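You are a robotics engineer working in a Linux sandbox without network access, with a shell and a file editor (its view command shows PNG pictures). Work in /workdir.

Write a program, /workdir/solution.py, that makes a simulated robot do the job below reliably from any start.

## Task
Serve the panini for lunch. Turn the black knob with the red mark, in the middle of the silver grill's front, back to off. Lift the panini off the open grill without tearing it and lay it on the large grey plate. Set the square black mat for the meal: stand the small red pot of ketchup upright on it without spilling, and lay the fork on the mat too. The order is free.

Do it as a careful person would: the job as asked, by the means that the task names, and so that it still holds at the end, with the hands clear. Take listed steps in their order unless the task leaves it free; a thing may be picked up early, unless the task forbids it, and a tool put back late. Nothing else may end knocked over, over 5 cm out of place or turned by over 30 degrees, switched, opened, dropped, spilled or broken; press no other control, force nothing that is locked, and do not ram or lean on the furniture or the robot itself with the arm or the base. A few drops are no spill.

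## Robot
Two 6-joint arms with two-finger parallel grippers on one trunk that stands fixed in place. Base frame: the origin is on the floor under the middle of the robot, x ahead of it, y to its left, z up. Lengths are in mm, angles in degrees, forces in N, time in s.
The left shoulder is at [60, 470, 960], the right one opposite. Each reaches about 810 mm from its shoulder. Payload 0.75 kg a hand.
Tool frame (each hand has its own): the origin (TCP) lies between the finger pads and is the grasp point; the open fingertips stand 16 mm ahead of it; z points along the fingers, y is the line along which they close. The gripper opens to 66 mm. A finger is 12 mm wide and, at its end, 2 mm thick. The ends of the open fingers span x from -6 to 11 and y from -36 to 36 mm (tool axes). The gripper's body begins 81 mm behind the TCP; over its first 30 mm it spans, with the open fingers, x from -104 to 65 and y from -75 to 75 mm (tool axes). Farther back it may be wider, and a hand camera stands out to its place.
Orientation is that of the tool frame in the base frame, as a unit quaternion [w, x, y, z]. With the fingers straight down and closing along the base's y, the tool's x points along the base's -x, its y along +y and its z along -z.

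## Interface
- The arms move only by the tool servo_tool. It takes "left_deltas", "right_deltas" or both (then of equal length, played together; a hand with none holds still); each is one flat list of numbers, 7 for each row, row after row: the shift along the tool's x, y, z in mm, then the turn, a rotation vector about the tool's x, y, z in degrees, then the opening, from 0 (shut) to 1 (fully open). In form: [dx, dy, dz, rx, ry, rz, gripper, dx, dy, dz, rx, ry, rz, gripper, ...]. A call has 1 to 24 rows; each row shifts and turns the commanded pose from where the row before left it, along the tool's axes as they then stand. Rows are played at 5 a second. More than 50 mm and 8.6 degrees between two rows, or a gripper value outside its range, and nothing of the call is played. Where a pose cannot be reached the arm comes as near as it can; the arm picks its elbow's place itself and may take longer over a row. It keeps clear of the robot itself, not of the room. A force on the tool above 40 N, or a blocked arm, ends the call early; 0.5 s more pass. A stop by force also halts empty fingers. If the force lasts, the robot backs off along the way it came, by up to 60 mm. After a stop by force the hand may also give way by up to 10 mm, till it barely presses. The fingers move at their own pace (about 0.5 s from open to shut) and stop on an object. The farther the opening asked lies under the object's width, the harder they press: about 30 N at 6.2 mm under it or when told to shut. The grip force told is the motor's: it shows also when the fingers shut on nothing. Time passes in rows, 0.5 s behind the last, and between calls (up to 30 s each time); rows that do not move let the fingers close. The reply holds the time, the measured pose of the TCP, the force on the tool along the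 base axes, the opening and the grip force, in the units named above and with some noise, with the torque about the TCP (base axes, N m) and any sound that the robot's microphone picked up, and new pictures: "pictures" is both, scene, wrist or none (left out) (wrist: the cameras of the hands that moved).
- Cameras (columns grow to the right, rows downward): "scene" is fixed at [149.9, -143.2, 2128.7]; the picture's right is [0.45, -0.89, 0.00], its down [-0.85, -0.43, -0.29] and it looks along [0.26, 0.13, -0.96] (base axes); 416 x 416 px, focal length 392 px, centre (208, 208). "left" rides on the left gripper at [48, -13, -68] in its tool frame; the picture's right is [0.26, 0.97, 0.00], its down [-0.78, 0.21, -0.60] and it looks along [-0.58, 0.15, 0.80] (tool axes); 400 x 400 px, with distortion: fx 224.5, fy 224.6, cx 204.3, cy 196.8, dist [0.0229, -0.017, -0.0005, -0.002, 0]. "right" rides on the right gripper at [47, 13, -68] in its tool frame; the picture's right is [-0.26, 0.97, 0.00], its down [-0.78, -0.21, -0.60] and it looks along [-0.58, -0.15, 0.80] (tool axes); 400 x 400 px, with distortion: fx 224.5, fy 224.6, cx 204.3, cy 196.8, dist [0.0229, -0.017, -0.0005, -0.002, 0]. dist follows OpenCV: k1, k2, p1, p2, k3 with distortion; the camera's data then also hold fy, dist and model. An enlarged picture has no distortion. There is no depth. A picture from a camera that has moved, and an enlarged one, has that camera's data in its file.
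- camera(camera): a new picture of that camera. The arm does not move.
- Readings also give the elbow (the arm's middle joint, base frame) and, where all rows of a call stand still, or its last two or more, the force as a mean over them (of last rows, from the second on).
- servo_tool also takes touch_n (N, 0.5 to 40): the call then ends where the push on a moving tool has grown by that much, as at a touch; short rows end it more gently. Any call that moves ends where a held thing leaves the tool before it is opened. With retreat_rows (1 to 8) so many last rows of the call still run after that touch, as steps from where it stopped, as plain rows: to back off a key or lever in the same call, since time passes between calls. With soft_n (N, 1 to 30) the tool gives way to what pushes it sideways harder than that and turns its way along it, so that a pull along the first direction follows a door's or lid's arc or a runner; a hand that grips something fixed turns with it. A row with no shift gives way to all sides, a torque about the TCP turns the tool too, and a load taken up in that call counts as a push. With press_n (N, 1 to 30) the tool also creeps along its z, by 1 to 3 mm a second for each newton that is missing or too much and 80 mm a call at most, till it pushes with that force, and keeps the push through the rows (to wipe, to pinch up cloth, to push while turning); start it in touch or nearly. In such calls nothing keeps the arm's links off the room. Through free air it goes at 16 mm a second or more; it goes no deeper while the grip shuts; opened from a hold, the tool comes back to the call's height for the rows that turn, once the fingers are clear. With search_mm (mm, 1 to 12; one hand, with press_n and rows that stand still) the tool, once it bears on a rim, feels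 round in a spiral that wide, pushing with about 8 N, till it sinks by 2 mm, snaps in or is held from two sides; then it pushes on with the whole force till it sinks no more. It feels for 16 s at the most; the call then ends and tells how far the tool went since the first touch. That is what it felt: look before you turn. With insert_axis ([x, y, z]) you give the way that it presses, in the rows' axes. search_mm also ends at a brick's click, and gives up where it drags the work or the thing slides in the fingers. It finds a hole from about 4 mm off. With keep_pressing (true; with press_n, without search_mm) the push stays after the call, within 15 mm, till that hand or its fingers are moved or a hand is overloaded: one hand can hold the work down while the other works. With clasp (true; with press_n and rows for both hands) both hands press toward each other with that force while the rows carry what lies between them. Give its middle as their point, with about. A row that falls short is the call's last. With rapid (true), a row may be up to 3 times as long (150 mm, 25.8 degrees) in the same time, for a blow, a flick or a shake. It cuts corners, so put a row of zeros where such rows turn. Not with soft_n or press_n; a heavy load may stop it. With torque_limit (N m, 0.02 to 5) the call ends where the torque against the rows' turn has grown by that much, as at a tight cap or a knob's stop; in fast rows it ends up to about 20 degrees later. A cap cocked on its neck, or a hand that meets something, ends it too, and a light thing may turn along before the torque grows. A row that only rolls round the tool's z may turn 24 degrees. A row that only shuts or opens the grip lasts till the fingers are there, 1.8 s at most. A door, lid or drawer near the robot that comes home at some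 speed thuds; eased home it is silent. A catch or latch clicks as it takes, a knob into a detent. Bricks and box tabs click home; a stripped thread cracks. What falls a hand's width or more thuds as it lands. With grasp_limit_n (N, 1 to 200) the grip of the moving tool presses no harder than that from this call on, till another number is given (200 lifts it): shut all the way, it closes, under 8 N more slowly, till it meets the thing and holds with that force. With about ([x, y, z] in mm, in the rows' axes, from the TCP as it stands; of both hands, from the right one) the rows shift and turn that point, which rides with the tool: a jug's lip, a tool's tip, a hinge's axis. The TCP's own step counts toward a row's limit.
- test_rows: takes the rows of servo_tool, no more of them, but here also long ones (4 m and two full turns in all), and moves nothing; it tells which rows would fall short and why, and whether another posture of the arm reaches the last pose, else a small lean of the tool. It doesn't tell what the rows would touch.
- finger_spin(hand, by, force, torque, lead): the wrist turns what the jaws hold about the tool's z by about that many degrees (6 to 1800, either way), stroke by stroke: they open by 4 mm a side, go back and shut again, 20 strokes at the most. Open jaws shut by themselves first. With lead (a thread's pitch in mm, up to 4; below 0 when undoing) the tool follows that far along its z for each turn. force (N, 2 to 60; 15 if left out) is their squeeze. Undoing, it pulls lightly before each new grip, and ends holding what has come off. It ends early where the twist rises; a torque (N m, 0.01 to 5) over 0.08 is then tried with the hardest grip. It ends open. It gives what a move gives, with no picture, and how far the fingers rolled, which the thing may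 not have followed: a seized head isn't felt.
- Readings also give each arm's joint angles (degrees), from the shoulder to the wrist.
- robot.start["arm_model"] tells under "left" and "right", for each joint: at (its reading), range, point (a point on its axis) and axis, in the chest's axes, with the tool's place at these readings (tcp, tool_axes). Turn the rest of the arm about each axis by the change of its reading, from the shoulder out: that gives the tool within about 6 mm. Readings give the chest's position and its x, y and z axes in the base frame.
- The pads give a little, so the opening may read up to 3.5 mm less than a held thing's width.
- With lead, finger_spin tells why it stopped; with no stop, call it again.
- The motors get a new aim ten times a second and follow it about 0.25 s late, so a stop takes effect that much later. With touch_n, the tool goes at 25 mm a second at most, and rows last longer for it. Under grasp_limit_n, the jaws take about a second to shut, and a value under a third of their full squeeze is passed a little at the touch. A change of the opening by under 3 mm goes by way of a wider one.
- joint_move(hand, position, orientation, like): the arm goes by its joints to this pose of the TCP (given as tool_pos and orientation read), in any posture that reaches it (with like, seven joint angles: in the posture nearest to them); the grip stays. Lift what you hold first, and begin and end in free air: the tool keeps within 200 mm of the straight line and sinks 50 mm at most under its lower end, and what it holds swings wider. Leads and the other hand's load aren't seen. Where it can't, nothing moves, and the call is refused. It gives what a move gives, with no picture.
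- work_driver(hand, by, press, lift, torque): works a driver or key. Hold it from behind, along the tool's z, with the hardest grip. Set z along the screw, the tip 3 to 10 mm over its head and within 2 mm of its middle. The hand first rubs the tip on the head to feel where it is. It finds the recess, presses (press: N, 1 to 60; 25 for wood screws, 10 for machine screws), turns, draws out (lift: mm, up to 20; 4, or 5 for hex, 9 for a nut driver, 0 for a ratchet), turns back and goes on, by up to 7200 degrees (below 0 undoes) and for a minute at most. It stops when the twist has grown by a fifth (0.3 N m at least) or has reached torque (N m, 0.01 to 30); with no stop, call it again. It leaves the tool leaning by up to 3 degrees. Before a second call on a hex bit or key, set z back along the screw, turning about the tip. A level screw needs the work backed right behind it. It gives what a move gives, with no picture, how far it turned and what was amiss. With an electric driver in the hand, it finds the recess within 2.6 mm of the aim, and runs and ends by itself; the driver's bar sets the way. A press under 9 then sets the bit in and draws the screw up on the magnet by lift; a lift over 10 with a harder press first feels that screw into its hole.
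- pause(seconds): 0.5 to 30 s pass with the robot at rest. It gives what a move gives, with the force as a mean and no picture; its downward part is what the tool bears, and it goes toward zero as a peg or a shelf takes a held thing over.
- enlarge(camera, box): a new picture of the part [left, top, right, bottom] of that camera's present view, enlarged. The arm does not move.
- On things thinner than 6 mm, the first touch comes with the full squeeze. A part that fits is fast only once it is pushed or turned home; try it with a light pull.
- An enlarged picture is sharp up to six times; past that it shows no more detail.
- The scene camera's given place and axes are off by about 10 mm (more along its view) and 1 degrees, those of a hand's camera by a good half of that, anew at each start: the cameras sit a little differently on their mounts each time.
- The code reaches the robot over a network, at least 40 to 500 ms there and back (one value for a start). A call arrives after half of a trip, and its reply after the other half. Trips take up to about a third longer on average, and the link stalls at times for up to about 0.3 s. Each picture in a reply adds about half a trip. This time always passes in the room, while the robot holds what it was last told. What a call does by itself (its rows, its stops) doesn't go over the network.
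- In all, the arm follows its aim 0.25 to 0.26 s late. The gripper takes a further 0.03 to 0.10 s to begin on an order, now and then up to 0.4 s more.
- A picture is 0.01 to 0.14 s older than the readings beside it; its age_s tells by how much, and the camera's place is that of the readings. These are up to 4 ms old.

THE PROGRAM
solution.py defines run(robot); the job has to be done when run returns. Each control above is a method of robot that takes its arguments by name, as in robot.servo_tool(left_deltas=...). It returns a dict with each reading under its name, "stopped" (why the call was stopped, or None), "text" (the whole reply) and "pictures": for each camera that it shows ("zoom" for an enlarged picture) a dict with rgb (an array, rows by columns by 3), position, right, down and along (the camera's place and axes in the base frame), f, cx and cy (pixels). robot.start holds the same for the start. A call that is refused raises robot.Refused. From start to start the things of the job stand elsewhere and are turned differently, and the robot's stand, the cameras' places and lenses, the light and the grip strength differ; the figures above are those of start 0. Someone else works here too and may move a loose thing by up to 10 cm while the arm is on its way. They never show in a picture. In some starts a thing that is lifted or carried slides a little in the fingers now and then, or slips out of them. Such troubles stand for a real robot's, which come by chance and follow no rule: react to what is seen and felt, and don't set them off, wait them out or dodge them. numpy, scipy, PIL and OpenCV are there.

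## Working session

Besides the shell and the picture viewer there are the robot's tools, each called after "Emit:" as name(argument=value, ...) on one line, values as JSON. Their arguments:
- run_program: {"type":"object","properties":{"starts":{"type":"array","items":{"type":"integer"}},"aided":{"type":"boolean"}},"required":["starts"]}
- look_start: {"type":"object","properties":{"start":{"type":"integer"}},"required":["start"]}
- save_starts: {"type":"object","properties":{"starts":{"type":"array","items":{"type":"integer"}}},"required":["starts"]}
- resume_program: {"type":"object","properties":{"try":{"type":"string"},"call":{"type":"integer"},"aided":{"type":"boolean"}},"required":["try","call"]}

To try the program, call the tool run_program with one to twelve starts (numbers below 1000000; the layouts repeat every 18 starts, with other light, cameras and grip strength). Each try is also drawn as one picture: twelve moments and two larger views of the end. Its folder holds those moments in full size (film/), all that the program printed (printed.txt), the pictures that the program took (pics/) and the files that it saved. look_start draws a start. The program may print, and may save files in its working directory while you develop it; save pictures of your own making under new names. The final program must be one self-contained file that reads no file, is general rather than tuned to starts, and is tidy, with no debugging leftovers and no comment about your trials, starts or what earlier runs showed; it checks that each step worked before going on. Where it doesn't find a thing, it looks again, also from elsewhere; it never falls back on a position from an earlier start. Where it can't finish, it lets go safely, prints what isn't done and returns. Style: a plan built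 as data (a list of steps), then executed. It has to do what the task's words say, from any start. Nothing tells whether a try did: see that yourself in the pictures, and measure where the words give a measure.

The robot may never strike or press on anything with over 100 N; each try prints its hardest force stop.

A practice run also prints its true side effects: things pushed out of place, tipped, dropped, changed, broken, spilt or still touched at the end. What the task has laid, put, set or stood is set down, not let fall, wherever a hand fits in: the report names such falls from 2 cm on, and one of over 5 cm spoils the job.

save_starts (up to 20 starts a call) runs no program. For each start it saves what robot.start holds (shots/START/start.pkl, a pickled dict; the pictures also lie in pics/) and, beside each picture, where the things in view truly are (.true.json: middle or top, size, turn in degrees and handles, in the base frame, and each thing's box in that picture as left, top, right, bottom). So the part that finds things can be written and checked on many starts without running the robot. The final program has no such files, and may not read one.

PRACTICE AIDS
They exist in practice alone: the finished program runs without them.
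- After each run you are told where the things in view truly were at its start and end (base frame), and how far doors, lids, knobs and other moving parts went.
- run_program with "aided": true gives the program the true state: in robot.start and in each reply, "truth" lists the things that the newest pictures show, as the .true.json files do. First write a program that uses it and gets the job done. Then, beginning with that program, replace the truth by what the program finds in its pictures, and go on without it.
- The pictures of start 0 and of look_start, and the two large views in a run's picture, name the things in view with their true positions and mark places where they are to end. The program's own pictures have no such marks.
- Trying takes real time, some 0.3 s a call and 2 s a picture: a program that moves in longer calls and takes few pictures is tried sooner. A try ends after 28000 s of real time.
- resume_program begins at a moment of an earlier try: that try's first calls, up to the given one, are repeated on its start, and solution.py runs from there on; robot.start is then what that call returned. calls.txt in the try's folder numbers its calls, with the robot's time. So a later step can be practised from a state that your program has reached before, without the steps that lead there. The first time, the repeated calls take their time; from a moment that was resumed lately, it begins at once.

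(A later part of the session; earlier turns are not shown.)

```bash
cd /workdir && cat src/p4* src/p5*
```

```text
# ---------------------------------------------------------------- what the things look like

FULL_OPENING = 66.0
FINGER_HULL = np.array([[10, -1, 18], [-5, -1, 18], [10, 4, 18], [22, 24, -39], [30, 30, -45], [0, 40, -60],
                        [-18, -1, -54]])


def finger_edges(side):
    y = FULL_OPENING / 2 + 0.85
    runs = [([8.2, y + 0.7, 14], [13.6, y + 9.4, -10], [0, 1, 1]), ([6.2, y, 16], [-1.2, y, 16], [0, -1, 0]),
            ([-3.1, y, 14], [-8.9, y, -18], [0, -1, 0])]
    return [line(*(np.array(run) * [1, side, 1]), lightness, 0.3, 1.2, 10) for run in runs]


FINGERS = Shape(finger_edges(-1) + finger_edges(1), cell=1.0, error=0.1)


def rectangle(length, width, z, corner, *contrast):
    """The four sides of a dark rectangle with these half sizes."""
    edges = []
    for yaw, (out, half) in zip((0, 90, 180, 270), [(length, width), (width, length)] * 2):
        ends = np.array([[out, corner - half, z], [out, half - corner, z]]) @ turn([0, 0, yaw]).T
        edges.append(line(*ends, heading(yaw), lightness, *contrast, count=16))
    return edges


PANEL_AXES = turn([0, 10, 0]) @ [[0, 0, -1], [1, 0, 0], [0, 1, 0]]     # left, up and out of the grill's front
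KNOB = np.array([-122.0, 1.0, -48.3])                                   # from the middle of the grill plate


def on_panel(edge):
    edge.points, edge.rising = KNOB + edge.points @ PANEL_AXES.T, edge.rising @ PANEL_AXES.T
    return edge


GRILL_PLATE = rectangle(119.5, 159, -4, 40, 0.3, 7)
PANEL = [on_panel(edge) for edge in (
    outline(oval(19.5, 19.5, 3.1, 30), 1, lightness, 0.4, 4),
    outline(oval(19.3, 19.3, 3.1, 30) + [-72, -1.3, 0], 1, lightness, 0.4, 4),
    outline(oval(19.0, 19.0, 2.6, 30) + [71, 0, 0], -1, lightness, 0.3, 3),
    line([-110, 37.8, 3.1], [110, 37.8, 3.1], [0, -1, 0], lightness, 0.4, 4),
    line([-100, -37.8, -1.8], [100, -37.8, -1.8], [0, 1, 0], lightness, 0.2, 3, count=10))]

GRILL = Shape(GRILL_PLATE, cell=6, error=2.0, period=180)
GRILL_FRONT = Shape(PANEL, cell=2, error=0.3)
MAT = Shape(rectangle(150, 145, -2, 15, 0.4, 10), cell=8, error=1.2, period=180, twin=90)
PLATE = Shape([outline(oval(135.5, 135.5, 17, 60), 1, paleness, 0.15, 7)], cell=5, error=1.5, period=0)
POT = Shape([outline(oval(42.6, 42.6, 46.3), 1, redness, 0.3, 2.5),
             outline(oval(38, 38, 19), -1, redness, 0.6, 4, facing=-1),
             outline(oval(42, 42, 1.3), -1, redness, 0.6, 4, facing=1, overhang=0.2)], cell=2, error=0.8, period=0)

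BREAD = np.array([[69, -9], [62, 12], [44, 29], [17, 40], [-10, 44], [-35, 41], [-55, 34], [-67, 20], [-71, 0],
                  [-66, -21], [-50, -35], [-25, -38], [0, -38], [26, -41], [50, -38], [65, -26]], float)


def slice_edge(z, facing):
    points = signal.resample(BREAD, 48)
    return outline(np.c_[points, np.full(48, z)], -1, warmth, 0.3, 5, facing)


PANINI = Shape([slice_edge(40, facing=-1), slice_edge(5, facing=1)], cell=3, error=1.5, twin=180)


def fork_edges(side):
    runs = [([-92, 13, 3], [30, 13, 12], [0, -1, 0], 13, 12), ([48, 20, 4], [92, 20, 17], [0, -1, 0], 12, 6),
            ([-104, 2, 3], [-104, 3, 3], [1, 0, 0], 12, 3), ([103, 3, 18], [103, 9, 18], [-1, 0, 0], 12, 3)]
    return [line(*(np.array(run[:3]) * [1, side, 1]), thinness, 0.2, *run[3:]) for run in runs]


FORK = Shape(fork_edges(-1) + fork_edges(1), cell=2, error=None)


# ---------------------------------------------------------------- the arms

CLEAR = 1100.0      # at this height the hand passes over all that it works with


def tool_pose(place, yaw, pitch, roll=0.0):
    return np.r_[place[:3], yaw, pitch, roll]


def shifted(pose, shift):
    return np.r_[pose[:3] + shift, pose[3:]]


def backed(pose, distance):
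    return shifted(pose, -distance * attitude(*pose[3:])[:, 2])


def vantage(pose, distance):
    """From where the hand's camera sees what the tool would take in this pose."""
    return shifted(pose, attitude(*pose[3:]) @ [0.2 * distance, 0, -distance])


def raised(pose, z):
    return np.r_[pose[:2], z, pose[3:]]


class Arm:
    """One arm. Its poses are x, y, z, yaw, pitch and roll of where the fingers truly are to be."""

    def __init__(self, robot, side):
        self.robot, self.side = robot, side
        self.outward = 1 if side == "left" else -1
        self.shoulder = np.add(robot.start["chest position"], robot.start["arm_model"][side]["point"][1])
        self.rest = np.array([200, 680 * self.outward, 1190, 50 * self.outward, 90, 0])
        self.offsets = np.zeros(6)
        self.doubt = self.first_doubt = self.likely_offsets()
        across = np.array([self.outward * 0.256, 0.967, 0])
        along = np.array([-0.5765, self.outward * 0.153, 0.8025])
        self.mount = self.drawn_mount = (
            np.array([46.8, -self.outward * 12.5, -67.5]),
            Rotation.from_matrix(np.stack([across, np.cross(along, across), along], 1)).as_matrix())
        self.finger_pictures = []
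        self.way = np.zeros(6)
        self.grip = 1.0
        self.pose = np.array([0, 0, 0, 0, 90, 0.0])
        self.read(robot.start)
        self.lose_command()

    def likely_offsets(self):
        """Covariance of the joints' offsets, which partly cancel in the place of the tool."""
        joints = np.array([0, 20, 50, 0, 100, 0.0])
        shifts = np.stack([forward(0, joints + one)[0] - forward(0, joints)[0] for one in np.eye(6)], 1)
        return np.linalg.inv(np.diag(np.array([1.2, 1.2, 1.5, 2.5, 2.5, 2.5]) ** -2) + shifts.T @ shifts / 5**2)

    def read(self, reply):
        side = self.side
        axes = Rotation.from_quat(np.roll(reply[f"{side}_orientation"], -1)).as_matrix()
        senses = np.where([1, 0, 0, 1, 0, 1], -self.outward, 1)
        near = np.delete(reply[f"{side}_joint angles"], 2) * senses
        self.joints = inverse(self.shoulder, np.array(reply[f"{side}_tool_pos"]), axes, near)
        self.opening = reply[f"{side}_opening"]
        self.reply = reply

    @property
    def place(self):
        return forward(self.shoulder, self.joints + self.offsets)[0]

    def command_for(self, joints):
        """What has to be commanded for these readings, given the joints' sag and friction."""
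        upper, fore = np.sin(np.radians([joints[1] + ELBOW_SKEW, joints[1] + joints[2]]))
        out = (forward(0, joints)[0] * heading(joints[0])).sum()
        load = (2 * UPPER_ARM * upper + FOREARM * fore + 0.5 * out) / 1000
        sag = np.array([0, 0.08 + 1.6 * load, 0.25, 0, 0.12, 0])
        friction = np.array([0.15, 0.5 + 0.62 * abs(load), 0.5, 0.15, 0.23, 0.18])
        return forward(self.shoulder, joints - sag + self.way * friction)

    def lose_command(self):
        """After a stop the commanded pose is only guessed, till sync sets it anew."""
        self.aim = self.joints
        self.command = self.command_for(self.joints)
        self.synced = False
        self.pose = self.pose_of(*forward(self.shoulder, self.joints + self.offsets))

    def pose_of(self, place, axes):
        """The pose with these axes whose angles lie nearest to those last aimed at."""
        angles = optimize.least_squares(
            lambda angles: np.r_[turn_vector(attitude(*angles).T @ axes), 0.1 * (angles - self.pose[3:])],
            self.pose[3:]).x
        return np.r_[place, angles]

    def sync(self):
        if not self.synced:
            place, axes = self.command
            self.read(self.robot.joint_move(hand=self.side, position=place.tolist(),
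                                            orientation=np.roll(Rotation.from_matrix(axes).as_quat(), 1).tolist()))
            self.synced = True

    def joints_for(self, pose, near):
        return inverse(self.shoulder, pose[:3], attitude(*pose[3:]), near)

    def strain(self, poses):
        """0 where the arm takes a pose with ease, and 1 or more where it nears a limit."""
        yaw, pitch = poses[..., 3], np.radians(poses[..., 4:5])
        pointing = heading(yaw) * np.cos(pitch) - UP * np.sin(pitch)
        wrist = poses[..., :3] - HAND * pointing - self.shoulder
        span = np.linalg.norm(wrist, axis=-1)
        slope = np.arcsin(wrist[..., 2] / span) - np.arccos(np.minimum(span / (UPPER_ARM + FOREARM), 1))
        forearm = heading(bearing(wrist)) * np.cos(slope)[..., None] + UP * np.sin(slope)[..., None]
        flex = np.degrees(np.arccos((forearm * pointing).sum(-1).clip(-1, 1)))
        limits = [(span - 500) / 85, (flex - 100) / 18, (25 - flex) / 15, (np.abs(yaw - bearing(wrist)) - 90) / 60]
        return np.max(limits, 0).clip(0)

    def follow(self, poses, grips, **options):
        """Plays a row, or as many as it takes, for each pose; tells why it was stopped, if it was."""
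        rows = []
        place, axes = self.command
        for pose, grip in zip(poses, grips):
            aim = self.joints_for(pose, self.aim + self.offsets) - self.offsets
            self.way = np.clip(self.way + (aim - self.aim) / 0.1, -1, 1)
            self.aim = aim
            self.command = self.command_for(aim)
            shift, swing = self.command[0] - place, turn_vector(axes.T @ self.command[1])
            count = 1 + int(max(np.linalg.norm(shift) / 49, np.linalg.norm(swing) / 8.5))
            for _ in range(count):
                rows.append(np.r_[axes.T @ shift / count, swing / count, grip])
                place, axes = place + shift / count, axes @ turn(swing / count)
        self.pose, self.grip = poses[-1], grips[-1]
        for first in range(0, len(rows), 24):
            deltas = {f"{self.side}_deltas": np.ravel(rows[first:first + 24]).tolist()}
            self.read(self.robot.servo_tool(**deltas, pictures="none", **options))
            if self.reply["stopped"]:
                self.lose_command()
                return self.reply["stopped"]
        return None

    def attempt(self, *poses, pace=30.0, grip=None, **options):
        """Goes straight from pose to pose at so many mm a row; tells why it was stopped, if it was."""
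        path = [self.pose]
        for pose in poses:
            change = pose - path[-1]
            count = 1 + int(max(np.linalg.norm(change[:3]), 5 * np.linalg.norm(change[3:])) / pace)
            path += list(np.linspace(path[-1], pose, count + 1)[1:])
        grips = np.linspace(self.grip, self.grip if grip is None else grip, len(path))
        return self.follow(path[1:], grips[1:], **options)

    def move(self, *poses, **options):
        stopped = self.attempt(*poses, **options)
        if stopped:
            raise Trouble(f"the {self.side} arm was stopped: {stopped}")

    def travel(self, pose):
        """Goes to a pose with the hand open, over all that stands on the counter if it is far."""
        far = flat_distance(pose, self.pose) > 100 or abs(pose[3] - self.pose[3]) > 30
        over = [raised(end, CLEAR) for end in (self.pose, pose) if far and end[2] < CLEAR]
        self.move(*over, pose, pace=40, grip=1.0)

    def overlook(self, place, distance):
        """Goes to where the camera sees a place from as steeply above as the arm allows."""
        poses = np.array([vantage(tool_pose(place, bearing(place[:3] - self.shoulder), pitch), distance)
                          for pitch in range(70, 39, -5)])
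        self.travel(poses[self.strain(poses).clip(0.9).argmin()])

    @property
    def parked(self):
        return flat_distance(self.rest, self.pose) < 10

    def park(self):
        if not self.parked:
            self.travel(self.rest)

    def set_grip(self, grip, **options):
        self.follow([self.pose] * 2, [grip] * 2, **options)

    def view(self):
        """A picture from the hand's camera, taken at rest and in free air."""
        self.sync()
        self.read(self.robot.pause(seconds=0.5))
        picture = self.robot.camera(camera=self.side)["pictures"][self.side]
        if self.opening > FULL_OPENING - 1:
            self.find_mount(picture)
        joints, (mount_place, mount_axes) = self.joints, self.mount

        def stand(offsets):
            place, axes = forward(self.shoulder, joints + offsets)
            return place + axes @ mount_place, axes @ mount_axes

        self.doubt = 0.92 * self.doubt + 0.08 * self.first_doubt
        view = View(picture, stand, self.offsets, self.doubt)
        for side in (-1, 1):
            corners = (FINGER_HULL + [0, self.opening / 2, 0]) * [1, side, 1]
            view.hide(view.lens((corners - mount_place) @ mount_axes))
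        return view

    def find_mount(self, picture):
        """Finds how the camera sits from the open fingers, which stand out in the mean of its pictures."""
        if len(self.finger_pictures) >= 6:
            return
        self.finger_pictures.append(picture["rgb"])
        view = View(dict(picture, rgb=np.mean(self.finger_pictures, 0)), lambda _: self.drawn_mount,
                    np.zeros(6), np.eye(6))
        _, guess = max((search(view, FINGERS, np.r_[0, 0, z, 0, 0, 0], 16, [0])[0] for z in range(-15, 16, 3)),
                       key=lambda peak: peak[0])
        fingers = fit(view, FINGERS, guess, [5, 5, 5, 0.6, 0.6, 0.6])
        if fingers.support > 0.5:
            back = axes_of(fingers.pose).T
            self.mount = back @ (self.drawn_mount[0] - fingers.pose[:3]), back @ self.drawn_mount[1]
```

```bash
cd /workdir && cat src/p6* src/p7*
```

```text
# ---------------------------------------------------------------- keeping track of the things

@dataclass(eq=False)
class Thing:
    name: str
    shape: Shape
    level: float                # height of its frame: its foot, or the surface on which things lie
    top: float                  # its height over the counter
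    discs: list                 # its footprint, as x and radius of discs along its length
    pose: np.ndarray = None     # as the arm that looked at it last has measured it
    in_scene: np.ndarray = None # as the scene camera saw it last
    measured_by: Arm = None

    def footprint(self, poses):
        """Middles and radii of its discs at these poses."""
        along, radii = np.transpose(self.discs)
        return poses[..., None, :3] + along[:, None] * heading(poses[..., None, 3]), radii

    def gap(self, middles, radii):
        """How far other discs keep from it."""
        own, own_radii = self.footprint(self.pose)
        return (flat_distance(middles[..., None, :], own) - own_radii - radii[:, None]).min((-1, -2))


MAT_HALF, GRILL_HALF = np.array([150, 145]), np.array([120, 159])
WORKTOP_MIDDLE, WORKTOP_HALF = np.array([540.0, 0.0]), np.array([290, 680])


class Kitchen:
    """The two arms and what is known of the things."""

    def __init__(self, robot):
        self.robot = robot
        self.arms = Arm(robot, "left"), Arm(robot, "right")
        self.grill = Thing("grill", GRILL, COUNTER + 94, 134, [(0, 190)])
        self.mat = Thing("mat", MAT, COUNTER + 6, 6, [(0, 150)])
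        self.plate = Thing("plate", PLATE, COUNTER + 7, 25, [(0, 136)])
        self.panini = Thing("panini", PANINI, self.grill.level, 47, [(-30, 45), (30, 45)])
        self.pot = Thing("pot", POT, COUNTER, 46, [(0, 45)])
        self.fork = Thing("fork", FORK, COUNTER, 22, [(x, 13) for x in range(-85, 86, 34)])
        self.things = [self.grill, self.panini, self.mat, self.plate, self.pot, self.fork]
        self.knob_angle = None
        self.surveyed = False

    def nearest_arm(self, place):
        return min(self.arms, key=lambda arm: flat_distance(arm.shoulder, place))

    def level_under(self, thing, place):
        """The height at which a thing rests if the scene camera sees it at this place."""
        if thing in (self.grill, self.mat, self.plate):
            return thing.level
        for base, half in ((self.grill, GRILL_HALF), (self.mat, MAT_HALF), (self.plate, [110, 110])):
            if base.in_scene is not None and (np.abs(relative(place, base.in_scene)[:2]) < half).all():
                return base.level
        return COUNTER

    def see_in_scene(self, thing, view, around, reach, least):
        """Looks for a thing in a scene picture; if it has moved, so does the arm's measure of it."""
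        within = 45 if thing is self.grill else 180
        for level in [thing.level] + [COUNTER + 7] * (thing is self.panini):
            sighting = recognise(view, thing.shape, np.r_[around[:2], level, 0, 0, 0], reach, within)
            pose = sighting.pose
            if sighting.support > least and abs(self.level_under(thing, pose) - level) < 20:
                break
        else:
            return False
        pose = np.r_[pose[:2], self.level_under(thing, pose), pose[3], 0, 0]
        if thing.in_scene is None or thing.pose is None:
            thing.pose, thing.measured_by = pose, None
        elif flat_distance(pose, thing.in_scene) > 14:
            thing.pose = np.r_[thing.pose[:2] + pose[:2] - thing.in_scene[:2], pose[2:]]
        thing.in_scene = pose
        return True

    def survey(self):
        """Finds all things with the scene camera, the arms out of its way."""
        if self.surveyed and all(arm.parked for arm in self.arms):
            return
        for arm in self.arms:
            arm.park()
        view = mosaic(self.robot)
        self.surveyed = True
        for thing in self.things:
            if thing is self.grill and thing.pose is not None:
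                continue
            if thing is self.mat and self.grill.in_scene is not None:
                view.hide(view.pixels(placed(oval(190, 200, 0) + [40, 0, 0], self.grill.in_scene)))
            if thing in (self.panini, self.pot, self.fork):
                thing.pose = None
            if not self.see_in_scene(thing, view, WORKTOP_MIDDLE, WORKTOP_HALF, 0.55):
                thing.pose = thing.in_scene = None

    def check_on(self, thing):
        """Follows a thing that may have been moved, while the hand is full."""
        if thing.in_scene is not None:
            view = close_up(self.robot, thing.in_scene, thing.shape.radius + 130)
            self.see_in_scene(thing, view, thing.in_scene, 120, 0.4)

    def see_from_hand(self, arm, thing, view, around, reach, within=180.0):
        """Looks for a thing in a hand's picture; one with true edges also sets the joints' offsets right."""
        view.offsets, view.doubt = arm.offsets, arm.doubt * (1e-4 if thing is self.panini else 1)
        if thing is self.grill:
            sighting = recognise(view, GRILL_FRONT, around, reach, min(within, 6), yaw_spread=1.5)
        else:
            sighting = recognise(view, thing.shape, around, reach, within)
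        if sighting.support < 0.5:
            return None
        if thing is not self.panini:
            arm.offsets, arm.doubt = sighting.offsets, sighting.doubt
        thing.pose, thing.measured_by = np.r_[sighting.pose[:2], around[2], sighting.pose[3], 0, 0], arm
        return sighting

    def measure(self, arm, thing, reach, within=180.0, view=None):
        sighting = self.see_from_hand(arm, thing, view or arm.view(), thing.pose, reach, within)
        if sighting is None:
            raise Trouble(f"the {arm.side} hand does not see the {thing.name} where it was")
        return sighting

    def hunt(self, thing):
        """Looks over the worktop with the hands' cameras for what the scene camera does not show."""
        for arm, azimuth in itertools.product(self.arms, (-50, -25, 0, 20)):
            place = arm.shoulder + 520 * heading(azimuth * arm.outward)
            around = np.r_[place[:2], thing.level, 0, 0, 0]
            arm.overlook(around, 280)
            view = arm.view()
            found = any(self.see_from_hand(arm, thing, view, shifted(around, [x, y, 0]), 100)
                        for x, y in itertools.product((-100, 20, 140), (-120, 0, 120)))
            if found:
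                return
            if azimuth > 0:
                arm.park()
        raise Trouble(f"the {thing.name} is nowhere to be seen")

    def need(self, *things):
        for thing in things:
            if thing.pose is None:
                self.hunt(thing)

    def pair(self, thing, base):
        """The poses of two things, if it can be as one and the same camera sees them."""
        if thing.in_scene is not None and base.in_scene is not None:
            return thing.in_scene, base.in_scene
        self.need(thing, base)
        return thing.pose, base.pose

    def use(self, arm):
        """Clears the other arm out of the way."""
        for other in self.arms:
            if other is not arm:
                other.park()
        return arm


# ---------------------------------------------------------------- the knob

KNOB_OUT = PANEL_AXES[:, 2]


def knob_pose(grill, angle, back=0.0):
    """The pads on the knob's bar, the hand leaning in from above, turned clockwise about the knob's axis."""
    axes = axes_of(grill) @ turn(-angle * KNOB_OUT) @ attitude(0, 48)
    yaw, tilt, roll = Rotation.from_matrix(axes).as_euler("ZYZ", degrees=True)
    place = placed(KNOB + (15 + back) * KNOB_OUT, grill) - axes @ [2.5, 0, 9]
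    return tool_pose(place, yaw, tilt - 90, roll)


def read_knob(kitchen, arm):
    """Looks at the knob from close by; its red mark tells how far it is turned clockwise from off."""
    arm.move(vantage(knob_pose(kitchen.grill.pose, 0), 55), grip=1.0)
    view = arm.view()
    grill = kitchen.measure(arm, kitchen.grill, 25, view=view)
    angles = np.arange(-40.0, 130.0)
    marks = np.array([9, 11, 13])[:, None, None] * heading(angles + 90) + 18 * UP
    pixels = view.pixels(placed(KNOB + marks @ PANEL_AXES.T, grill.pose), grill.offsets)
    red = sample(redness(view.rgb), pixels).mean(0)
    red -= np.median(red)
    if red.max() < 0.08:
        raise Trouble("the knob's red mark is not in view")
    kitchen.knob_angle = np.average(angles, weights=(red - red.max() / 2).clip(0))


def knob_is_off(kitchen):
    return kitchen.knob_angle is not None and kitchen.knob_angle < 5


def turn_knob_off(kitchen):
    """In strokes, since the hand cannot swing down to the counter: first by the bar's ends, then by its faces."""
    kitchen.need(kitchen.grill)
    arm = kitchen.use(kitchen.nearest_arm(kitchen.grill.pose))
    arm.overlook(placed([-80, 0, -20], kitchen.grill.pose), 250)
    kitchen.measure(arm, kitchen.grill, 70)
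    arm.travel(vantage(knob_pose(kitchen.grill.pose, 0), 130))
    kitchen.measure(arm, kitchen.grill, 40)
    read_knob(kitchen, arm)
    for _ in range(5):
        if knob_is_off(kitchen):
            break
        angle, grill = kitchen.knob_angle, kitchen.grill.pose
        first, last, gap = (angle - 90, -52, 62) if angle > 52 else (angle, -7, 46)
        arm.move(knob_pose(grill, first, back=35), grip=gap / FULL_OPENING)
        arm.move(knob_pose(grill, first), pace=10)
        arm.set_grip(0.0, grasp_limit_n=14)
        if arm.opening > 2:
            stroke = [knob_pose(grill, part) for part in np.linspace(first, last, 14)]
            arm.follow(stroke, [0.0] * len(stroke))
        arm.set_grip(min(arm.opening + 20, FULL_OPENING) / FULL_OPENING)
        arm.move(backed(arm.pose, 35), pace=15)
        read_knob(kitchen, arm)
    arm.move(backed(arm.pose, 60))


# ---------------------------------------------------------------- the panini

def look_at_panini(kitchen, arm):
    """Its place in the grill's frame, and how far its middle lies behind the grill's front edge."""
    arm.overlook(placed([-50, -35, 0], kitchen.grill.pose), 250)
    view = arm.view()
    kitchen.measure(arm, kitchen.grill, 60, view=view)
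    kitchen.measure(arm, kitchen.panini, 140, view=view)
    middle = relative(kitchen.panini.pose, kitchen.grill.pose)
    return middle, middle[0] + GRILL_HALF[0]


def draw_forward(kitchen, arm, middle, distance, depth):
    """Draws the panini toward the front edge with two fingertips, since it is wider than the jaws open."""
    start = placed(middle + [-12, 0, 56 - depth], kitchen.grill.pose)
    poses = np.array([tool_pose(start, bearing(start - arm.shoulder), pitch) for pitch in (42, 38, 35)])
    press = poses[arm.strain(poses).clip(0.9).argmin()]
    end = shifted(press, -distance * heading(kitchen.grill.pose[3]))
    arm.move(shifted(backed(press, 30), 20 * UP), grip=0.5)
    arm.move(press, pace=10)
    arm.move(end, pace=5)
    arm.move(shifted(end, 40 * UP), pace=15)


def pinch_pose(kitchen, arm, middle):
    """One finger under the end that juts out, just short of the grill's edge, and one over it."""
    grill = kitchen.grill.pose
    slant = np.clip(bearing(placed(middle, grill) - arm.shoulder) - grill[3] - 30, -30, -20)
    tip = middle - (middle[0] + GRILL_HALF[0] + 6) / np.cos(np.radians(slant)) * heading(slant)
    return tool_pose(placed(tip - 10 * heading(slant) + 25 * UP, grill), grill[3] + slant, 10, -90)


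def lay_pose(kitchen, arm, held):
    """Where the hand lets go of the panini, whose middle lies at held from it; it follows the fingers a little."""
    plate = kitchen.plate.pose
    yaw = bearing(plate[:3] - arm.shoulder) - 30
    return tool_pose(plate[:3] - turn([0, 0, yaw]) @ (held - [20, 0, 0]) + 40 * UP, yaw, 35, -90)


def panini_is_served(kitchen):
    return flat_distance(*kitchen.pair(kitchen.panini, kitchen.plate)) < 60


def serve_panini(kitchen):
    kitchen.need(kitchen.grill, kitchen.plate, kitchen.panini)
    if kitchen.panini.pose[2] < kitchen.grill.level - 20:
        raise Trouble("the panini is neither on the grill nor on the plate")
    arm = kitchen.use(kitchen.nearest_arm(kitchen.grill.pose))
    arm.overlook(kitchen.plate.pose, 260)
    kitchen.measure(arm, kitchen.plate, 140)
    middle, behind = look_at_panini(kitchen, arm)
    for depth in (11, 11, 13, 15, 17):
        if behind < 32:
            break
        draw_forward(kitchen, arm, middle, min(behind - 20, 70), depth)
        middle, behind = look_at_panini(kitchen, arm)
    if behind > 40:
        raise Trouble("the panini does not come to the grill's edge")

    pinch = pinch_pose(kitchen, arm, middle)
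    arm.move(tool_pose(pinch[:3] + [-95, 15, 65], pinch[3], 30, -45), shifted(backed(pinch, 75), -22 * UP))
    kitchen.see_from_hand(arm, kitchen.grill, arm.view(), kitchen.grill.pose, 24, within=3)
    pinch = pinch_pose(kitchen, arm, middle)
    arm.move(backed(pinch, 55))
    for _ in range(4):
        arm.move(pinch, pace=10)
        arm.set_grip(0.0, grasp_limit_n=6)
        if arm.opening < 42:
            break
        arm.set_grip(1.0)
        pinch = backed(pinch, 6)
    if not 12 < arm.opening < 42:
        raise Trouble("the fingers have not got the panini")
    held = turn([0, 0, -pinch[3]]) @ (placed(middle, kitchen.grill.pose) - pinch[:3]) * [1, 1, 0]
    lifted = shifted(pinch, 45 * UP)
    arm.move(lifted, pace=10)
    kitchen.check_on(kitchen.plate)
    over = raised(lay_pose(kitchen, arm, held), lifted[2] - 30)
    arm.move(shifted(lifted, -110 * heading(kitchen.grill.pose[3])), over, pace=20)
    for _ in range(2):
        kitchen.check_on(kitchen.plate)
        lay = lay_pose(kitchen, arm, held)
        arm.move(shifted(lay, 55 * UP), pace=15)
    arm.move(lay, pace=8)

    gap = arm.opening + 24
    opened = shifted(lay, attitude(*lay[3:]) @ [0, 12, 0] * np.sign(attitude(*lay[3:])[2, 1]))
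    arm.move(opened, pace=4, grip=min(gap / FULL_OPENING, 1.0))
    out = shifted(opened, -28 * heading(lay[3]))
    arm.move(out, shifted(out, 14 * UP - 32 * heading(lay[3])), pace=7)
    arm.move(shifted(arm.pose, 70 * UP - 10 * heading(lay[3])), pace=20)
```

```bash
cd /workdir && cat src/p8* src/p9* dev/debug.py dev/build.py dev/ed.py dev/sumlog.py dev/drags.py
```

```text
# ---------------------------------------------------------------- the pot and the fork

@dataclass
class Hold:
    """A way to take a thing: the tool's pose in the thing's frame."""
    place: np.ndarray
    yaw: float
    pitch: float

    def at(self, poses):
        x, y, z = self.place
        yaws = poses[..., 3]
        places = poses[..., :3] + x * heading(yaws) + y * heading(yaws + 90) + z * UP
        return np.concatenate([places, np.stack(np.broadcast_arrays(yaws + self.yaw, self.pitch, 0), -1)], -1)


def hold(pads, yaw, pitch):
    return Hold(pads - attitude(yaw, pitch) @ [2.5, 0, 9], yaw, pitch)


def pot_holds():
    """By the wall, one finger inside and well over the ketchup."""
    return [hold(42 * heading(yaw + side) + 35 * UP, yaw, pitch)
            for yaw in range(0, 360, 20) for side in (-90, 90) for pitch in (80, 70, 60, 52)]


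def fork_holds():
    """Across the handle near the middle, the fingertips down on the counter."""
    return [hold([-14, 0, 7 * np.sin(np.radians(pitch)) + 5 * np.cos(np.radians(pitch)) - 1], yaw, pitch)
            for yaw in (0, 180) for pitch in (85, 75, 65, 57, 50)]


def awkwardness(kitchen, arm, thing, poses):
    """How hard it is for an arm to be at these poses; its camera, under the wrist, must clear the things."""
    poses[..., 3] = bearing(poses[..., :3] - arm.shoulder) + wrap(poses[..., 3] - bearing(poses[..., :3] - arm.shoulder))
    strain = arm.strain(poses)
    pitch = np.radians(poses[..., 4:5])
    camera = poses[..., :3] + (75 * np.sin(pitch) - 65 * np.cos(pitch)) * UP - 90 * heading(poses[..., 3])
    bumps = [(other.gap(camera[..., None, :], np.array([45])) < 0) & (camera[..., 2] < COUNTER + other.top + 12)
             for other in obstacles(kitchen, thing)]
    return strain + 10 * (strain - 0.9).clip(0) + 5 * np.sum(bumps, 0)


def obstacles(kitchen, thing):
    return [other for other in (kitchen.grill, kitchen.plate, kitchen.pot, kitchen.fork)
            if other is not thing and other.pose is not None]


def margin_on_mat(mat, middles, radii):
    return (MAT_HALF - np.abs(relative(middles, mat)[..., :2]) - radii[:, None]).min((-1, -2))


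def carrying_height(kitchen, thing, spots):
    """How far to lift a thing so that it clears what lies along its way to these spots."""
    start = thing.pose[:4]
    ends = np.c_[spots[:, :3], start[3] + wrap(spots[:, 3] - start[3])]
    middles, radii = thing.footprint(np.linspace(start, ends, 12))
    tops = np.full(len(spots), 8)
    for other in obstacles(kitchen, thing):
        gaps = other.gap(middles, radii)
        tops = np.maximum(tops, (gaps.min(0) < np.minimum(gaps[0] - 3, 25)) * (other.top + 6))
    return tops + 20


def free_spots(kitchen, thing):
    """Poses for a thing on the mat and their cost: clear of the edges and the other thing, squarely if it can be."""
    mat = kitchen.mat.pose
    x, y, yaw = np.mgrid[-100:101:12.5, -100:101:12.5, 0:360:15].reshape(3, -1)
    spots = np.c_[placed(np.c_[x, y, 0 * x], mat), mat[3] + yaw]
    middles, radii = thing.footprint(spots)
    margins = [margin_on_mat(mat, middles, radii)] + [other.gap(middles, radii) for other in obstacles(kitchen, thing)]
    costs = 8 * np.exp(-np.array(margins).clip(-99) / 14).sum(0)
    if thing is kitchen.fork:
        off_middle = flat_distance(middles, mat).min(-1)
        costs += 0.4 * (yaw % 90 != 0) + np.exp(-off_middle / 40)
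    spots, costs = spots[costs < 6], costs[costs < 6]
    return spots, costs + carrying_height(kitchen, thing, spots) / 25


def best_release(kitchen, arm, thing, grip, spots):
    poses, costs = spots
    releases = grip.at(poses)
    costs = costs + awkwardness(kitchen, arm, thing, releases)
    costs += np.abs(releases[:, 3] - grasp_pose(arm, thing, grip)[3]) / 300
    return costs.min(), releases[costs.argmin()], poses[costs.argmin()]


def grasp_pose(arm, thing, grip):
    pose = grip.at(thing.pose)
    azimuth = bearing(pose[:3] - arm.shoulder)
    return tool_pose(pose, azimuth + wrap(pose[3] - azimuth), pose[4])


def best_hold(kitchen, thing, holds, arms):
    spots = free_spots(kitchen, thing)
    if not len(spots[0]):
        raise Trouble(f"there is no room for the {thing.name} on the mat")
    options = []
    for arm, grip in itertools.product(arms, holds):
        grasp = grasp_pose(arm, thing, grip)
        cost = awkwardness(kitchen, arm, thing, grasp) + (90 - grip.pitch) / 50
        cost += abs(grasp[3] - bearing(grasp[:3] - arm.shoulder)) / 200
        cost += 5 * (arm.strain(vantage(grasp, 115)) - 1).clip(0)
        if cost < 4:
            options.append((cost + best_release(kitchen, arm, thing, grip, spots)[0], arm, grip))
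    if not options:
        raise Trouble(f"the {thing.name} is out of reach")
    return min(options, key=lambda option: option[0])[1:]


def close_in(kitchen, arm, thing, holds):
    """Comes nearer look by look, to make sure that the thing is still there; gives the hold to use."""
    setback = thing.shape.radius / 3
    arm.overlook(shifted(thing.pose, -setback * heading(bearing(thing.pose[:3] - arm.shoulder))), 210)
    kitchen.measure(arm, thing, 55, within=20)
    _, grip = best_hold(kitchen, thing, holds, [arm])
    for distance in (115, 55):
        before, grasp = thing.pose, grasp_pose(arm, thing, grip)
        arm.travel(vantage(shifted(grasp, -setback * heading(grasp[3])), distance))
        kitchen.measure(arm, thing, 20, within=10)
        if thing is kitchen.fork:   # from close by its ends are not well seen
            thing.pose[:3] -= relative(thing.pose, before)[0] * heading(before[3])
    return grip


def put_on_mat(kitchen, thing, holds, gap):
    kitchen.need(kitchen.mat, thing)
    arm = kitchen.use(best_hold(kitchen, thing, holds, kitchen.arms)[0])
    if kitchen.mat.measured_by is not arm:
        arm.overlook(kitchen.mat.pose, 280)
        kitchen.measure(arm, kitchen.mat, 140, within=40)
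    for other in (kitchen.pot, kitchen.fork):
        if other.in_scene is not None and kitchen.mat.in_scene is not None:
            other.pose = shifted(other.in_scene, kitchen.mat.pose[:3] - kitchen.mat.in_scene[:3])
    grip = close_in(kitchen, arm, thing, holds)
    grasp = grasp_pose(arm, thing, grip)
    arm.move(backed(grasp, 40), pace=20, grip=gap / FULL_OPENING)
    arm.move(grasp, pace=8)
    arm.set_grip(0.0, grasp_limit_n=200)
    if not 1.5 < arm.opening < 20:
        raise Trouble(f"the fingers have not got the {thing.name}")

    for _ in range(2):
        kitchen.check_on(kitchen.mat)
        _, release, spot = best_release(kitchen, arm, thing, grip, free_spots(kitchen, thing))
        z = grasp[2] + carrying_height(kitchen, thing, spot[None])[0]
        arm.move(raised(arm.pose, z), pace=8)
        arm.move(raised(release, z), pace=15)
    arm.move(shifted(release, -UP), pace=6)
    arm.set_grip((arm.opening + 18) / FULL_OPENING)
    arm.move(backed(arm.pose, 45), pace=12)
    arm.move(shifted(arm.pose, 50 * UP))


def is_on_mat(kitchen, thing):
    pose, mat = kitchen.pair(thing, kitchen.mat)
    return margin_on_mat(mat, *thing.footprint(pose)) > 3


# ---------------------------------------------------------------- the plan

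@dataclass
class Step:
    name: str
    act: Callable
    is_done: Callable


PLAN = [
    Step("turn the grill's knob to off", turn_knob_off, knob_is_off),
    Step("lay the panini on the plate", serve_panini, panini_is_served),
    Step("lay the fork on the mat",
         lambda kitchen: put_on_mat(kitchen, kitchen.fork, fork_holds(), gap=44),
         lambda kitchen: is_on_mat(kitchen, kitchen.fork)),
    Step("stand the pot of ketchup on the mat",
         lambda kitchen: put_on_mat(kitchen, kitchen.pot, pot_holds(), gap=36),
         lambda kitchen: is_on_mat(kitchen, kitchen.pot)),
]
TRIES = 3


def let_go(arm):
    """Sets down what the hand may hold, opens it and draws it clear."""
    if arm.pose[2] >= CLEAR and arm.grip > 0:
        return
    if arm.grip == 0 and arm.opening > 1.5:
        arm.attempt(raised(arm.pose, COUNTER + 15), pace=5, touch_n=8)
    arm.set_grip(max(arm.grip, min((arm.opening + 20) / FULL_OPENING, 1.0)))
    arm.attempt(backed(arm.pose, 50), pace=12)
    arm.attempt(raised(arm.pose, max(arm.pose[2], CLEAR)), pace=20)


def carry_out(step, kitchen):
    """Looks, acts and looks again till the step is done or the tries are spent; tells whether it is done."""
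    for tries_left in range(TRIES, -1, -1):
        try:
            kitchen.survey()
            if step.is_done(kitchen):
                return True
            if tries_left:
                step.act(kitchen)
        except (Trouble, kitchen.robot.Refused) as trouble:
            print(f"{step.name}: {trouble}")
            for arm in kitchen.arms:
                let_go(arm)
    return False


def run(robot):
    kitchen = Kitchen(robot)
    done = {}
    for step in PLAN * 2:   # the second round sees to it that all still holds
        done[step.name] = carry_out(step, kitchen)
    undone = [name for name, is_done in done.items() if not is_done]
    print("Not done: " + "; ".join(undone) if undone else "The panini is served.")
import pickle,traceback,time
np.set_printoptions(suppress=True,precision=1,linewidth=200)
_LOG=open('log.txt','w'); _N=[0,0.0]; _SEEN=[]
def _log(*a): print('%3d %5.1f'%tuple(_N),*a,file=_LOG,flush=True)
class _Proxy:
    def __init__(s,r): s.r=r; s.start=r.start; s.Refused=r.Refused
    def __getattr__(s,n):
        f=getattr(s.r,n)
        def g(**k):
            out=f(**k); _N[0]+=1; _N[1]=out.get('clock',_N[1])
            if out.get('sound') or 'sound' in out.get('text','').lower(): _log('SOUND',out.get('sound'),[l for l in out['text'].split('\n') if 'sound' in l.lower()])
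            if out.get('stopped'): _log('STOP',out['stopped'])
            s.last=out
            return out
        return g
def _caller(skip):
    f=[x for x in traceback.extract_stack() if x.name not in skip and not x.name.startswith('_')][-1]; return f'{f.name}:{f.lineno}'
_follow0=Arm.follow
def _follow(self,poses,grips,**o):
    r=_follow0(self,poses,grips,**o); rp=self.reply
    _log(self.side[0],_caller(('follow','attempt','move','travel','overlook','set_grip')),np.round(poses[-1]),'off',self.place-poses[-1][:3],'w %.1f/%.0f g %.1f'%(self.opening,grips[-1]*66,rp[self.side+'_grasp_force']),'F',np.round(rp[self.side+'_ft_force']),r or '')
    return r
Arm.follow=_follow
_rec0=recognise
def recognise(view,shape,around,reach,*a,**k):
    t=time.time(); s=_rec0(view,shape,around,reach,*a,**k); name=[n for n,v in globals().items() if v is shape][0]
    _log('   SEE#%d'%len(_SEEN),name,'scene' if 'dist' not in view.picture else 'hand','%.2f'%s.support,s.pose[:4],'from',np.round(around[:4]),'offs',s.offsets,'%.1fs'%(time.time()-t))
    cl=dict(zip(view.stand.__code__.co_freevars,[c.cell_contents for c in view.stand.__closure__]))
    if 'self' in cl: cl['shoulder']=cl.pop('self').shoulder
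    _SEEN.append(dict(picture=view.picture,plain=view.plain>0,cl=cl,offsets=view.offsets,doubt=view.doubt,shape=name,around=np.array(around),reach=reach,a=a,k=k,pose=s.pose.copy(),support=s.support,soff=s.offsets,call=_N[0]))
    return s
_rk0=read_knob
def read_knob(*a):
    r=_rk0(*a); _log('   KNOB %.1f'%a[0].knob_angle); return r
_run0=run
def run(robot):
    try: _run0(_Proxy(robot))
    except BaseException: _log(traceback.format_exc()); raise
    finally: pickle.dump(_SEEN,open('seen.pkl','wb'))
_print0=print
def print(*a,**k):
    _print0(*a,**k)
    if 'file' not in k: _log('PRINT',*a)
import sys,glob
parts=sorted(glob.glob('/workdir/src/p*.py'))
def source(upto=9): return ''.join(open(p).read() for p in parts if int(p.split('/')[-1][1])<=upto)
if __name__=='__main__':
    s=source()+''.join('\n\n'+open(f).read() for f in sys.argv[1:])
    open('/workdir/solution.py','w').write(s)
def sub(part,old,new,count=1):
    import glob
    p=glob.glob(f'/workdir/src/p{part}*.py')[0]; s=open(p).read()
    assert s.count(old)>=1,('missing',old)
    assert count==0 or s.count(old)==count,('many',s.count(old),old)
    open(p,'w').write(s.replace(old,new))
import sys,glob,re
for d in sorted(glob.glob(f'/workdir/runs/{sys.argv[1]}_*'),key=lambda s:int(s.split('start')[1])):
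    L=open(d+'/log.txt').read().split('\n'); out=[]
    prev=0
    for l in L:
        if 'KNOB' in l: out.append('K%s'%round(float(l.split()[-1])))
        elif m:=re.search(r'(\w+):\d+ \[.*off \[(.*?)\] w ([\d.]+)/(\d+)',l):
            shut=m[4]=='0'
            if shut and not prev: out.append('%s:%s'%(m[1][:1],m[3]))
            if not shut and prev and abs(float(lastw)-float(firstw))>1.5: out[-1]+='>'+lastw
            if shut and not prev: firstw=m[3]
            if m[1]=='draw_forward' and m[4]=='33' and 'draw' not in last: out.append('d')
            prev=shut; lastw=m[3]; last=m[1]
        elif m:=re.search(r'SEE#(\d+) (\w+) (\w+) ([\d.]+)',l):
            if float(m[4])<(0.6 if m[3]=='hand' else 0.7): out.append('[#%s %s %s %s]'%(m[1],m[2][:7],m[3][0],m[4]))
        elif 'STOP' in l: out.append('STOP@'+l.split()[0])
        elif 'SOUND' in l: out.append('SOUND@'+l.split()[0]+l[15:60])
        elif 'PRINT' in l and 'served' not in l: out.append('!'+l.split(':',1)[1][:45]+'!')
    print(d.split('start')[1],' '.join(out))
import sys,glob,re,numpy as np
np.set_printoptions(suppress=True,precision=0,linewidth=170)
num=lambda s:np.array(s.split(),float)
for d in sorted(sum((glob.glob(f'/workdir/runs/{a}_*') for a in sys.argv[1:]),[])):
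    L=open(d+'/log.txt').read().split('\n'); last=None; mv=[]; out=[]
    for l in L:
        if m:=re.search(r'GRILL_FRONT hand [\d.]+ \[(.*?)\].*offs \[(.*?)\]',l): g=num(m[1]); offs=num(m[2])
        if m:=re.search(r'draw_forward:\d+ \[(.*?)\] off \[(.*?)\].*F \[(.*?)\]',l): mv.append((num(m[1]),num(m[2]),num(m[3])))
        if m:=re.search(r'PANINI hand [\d.]+ \[(.*?)\]',l):
            p=num(m[1]); c,s=np.cos(np.radians(g[3])),np.sin(np.radians(g[3])); r=np.r_[(p[:2]-g[:2])@[[c,-s],[s,c]],p[3]-g[3]]
            if len(mv)>=4:
                a,b=mv[-3],mv[-2]; ch=r-last
                out.append('cmd%2d got%3d dy%3d rot%3d z%d+%d,%d'%(a[0][0]-b[0][0],-ch[0],ch[1],(ch[2]+90)%180-90,a[0][2]-1000,a[1][2],b[1][2]))
            if last is None: out.append(str(offs.round(0)))
            last=r; mv=[]
    print(d[-2:],' | '.join(out[:6]))
```

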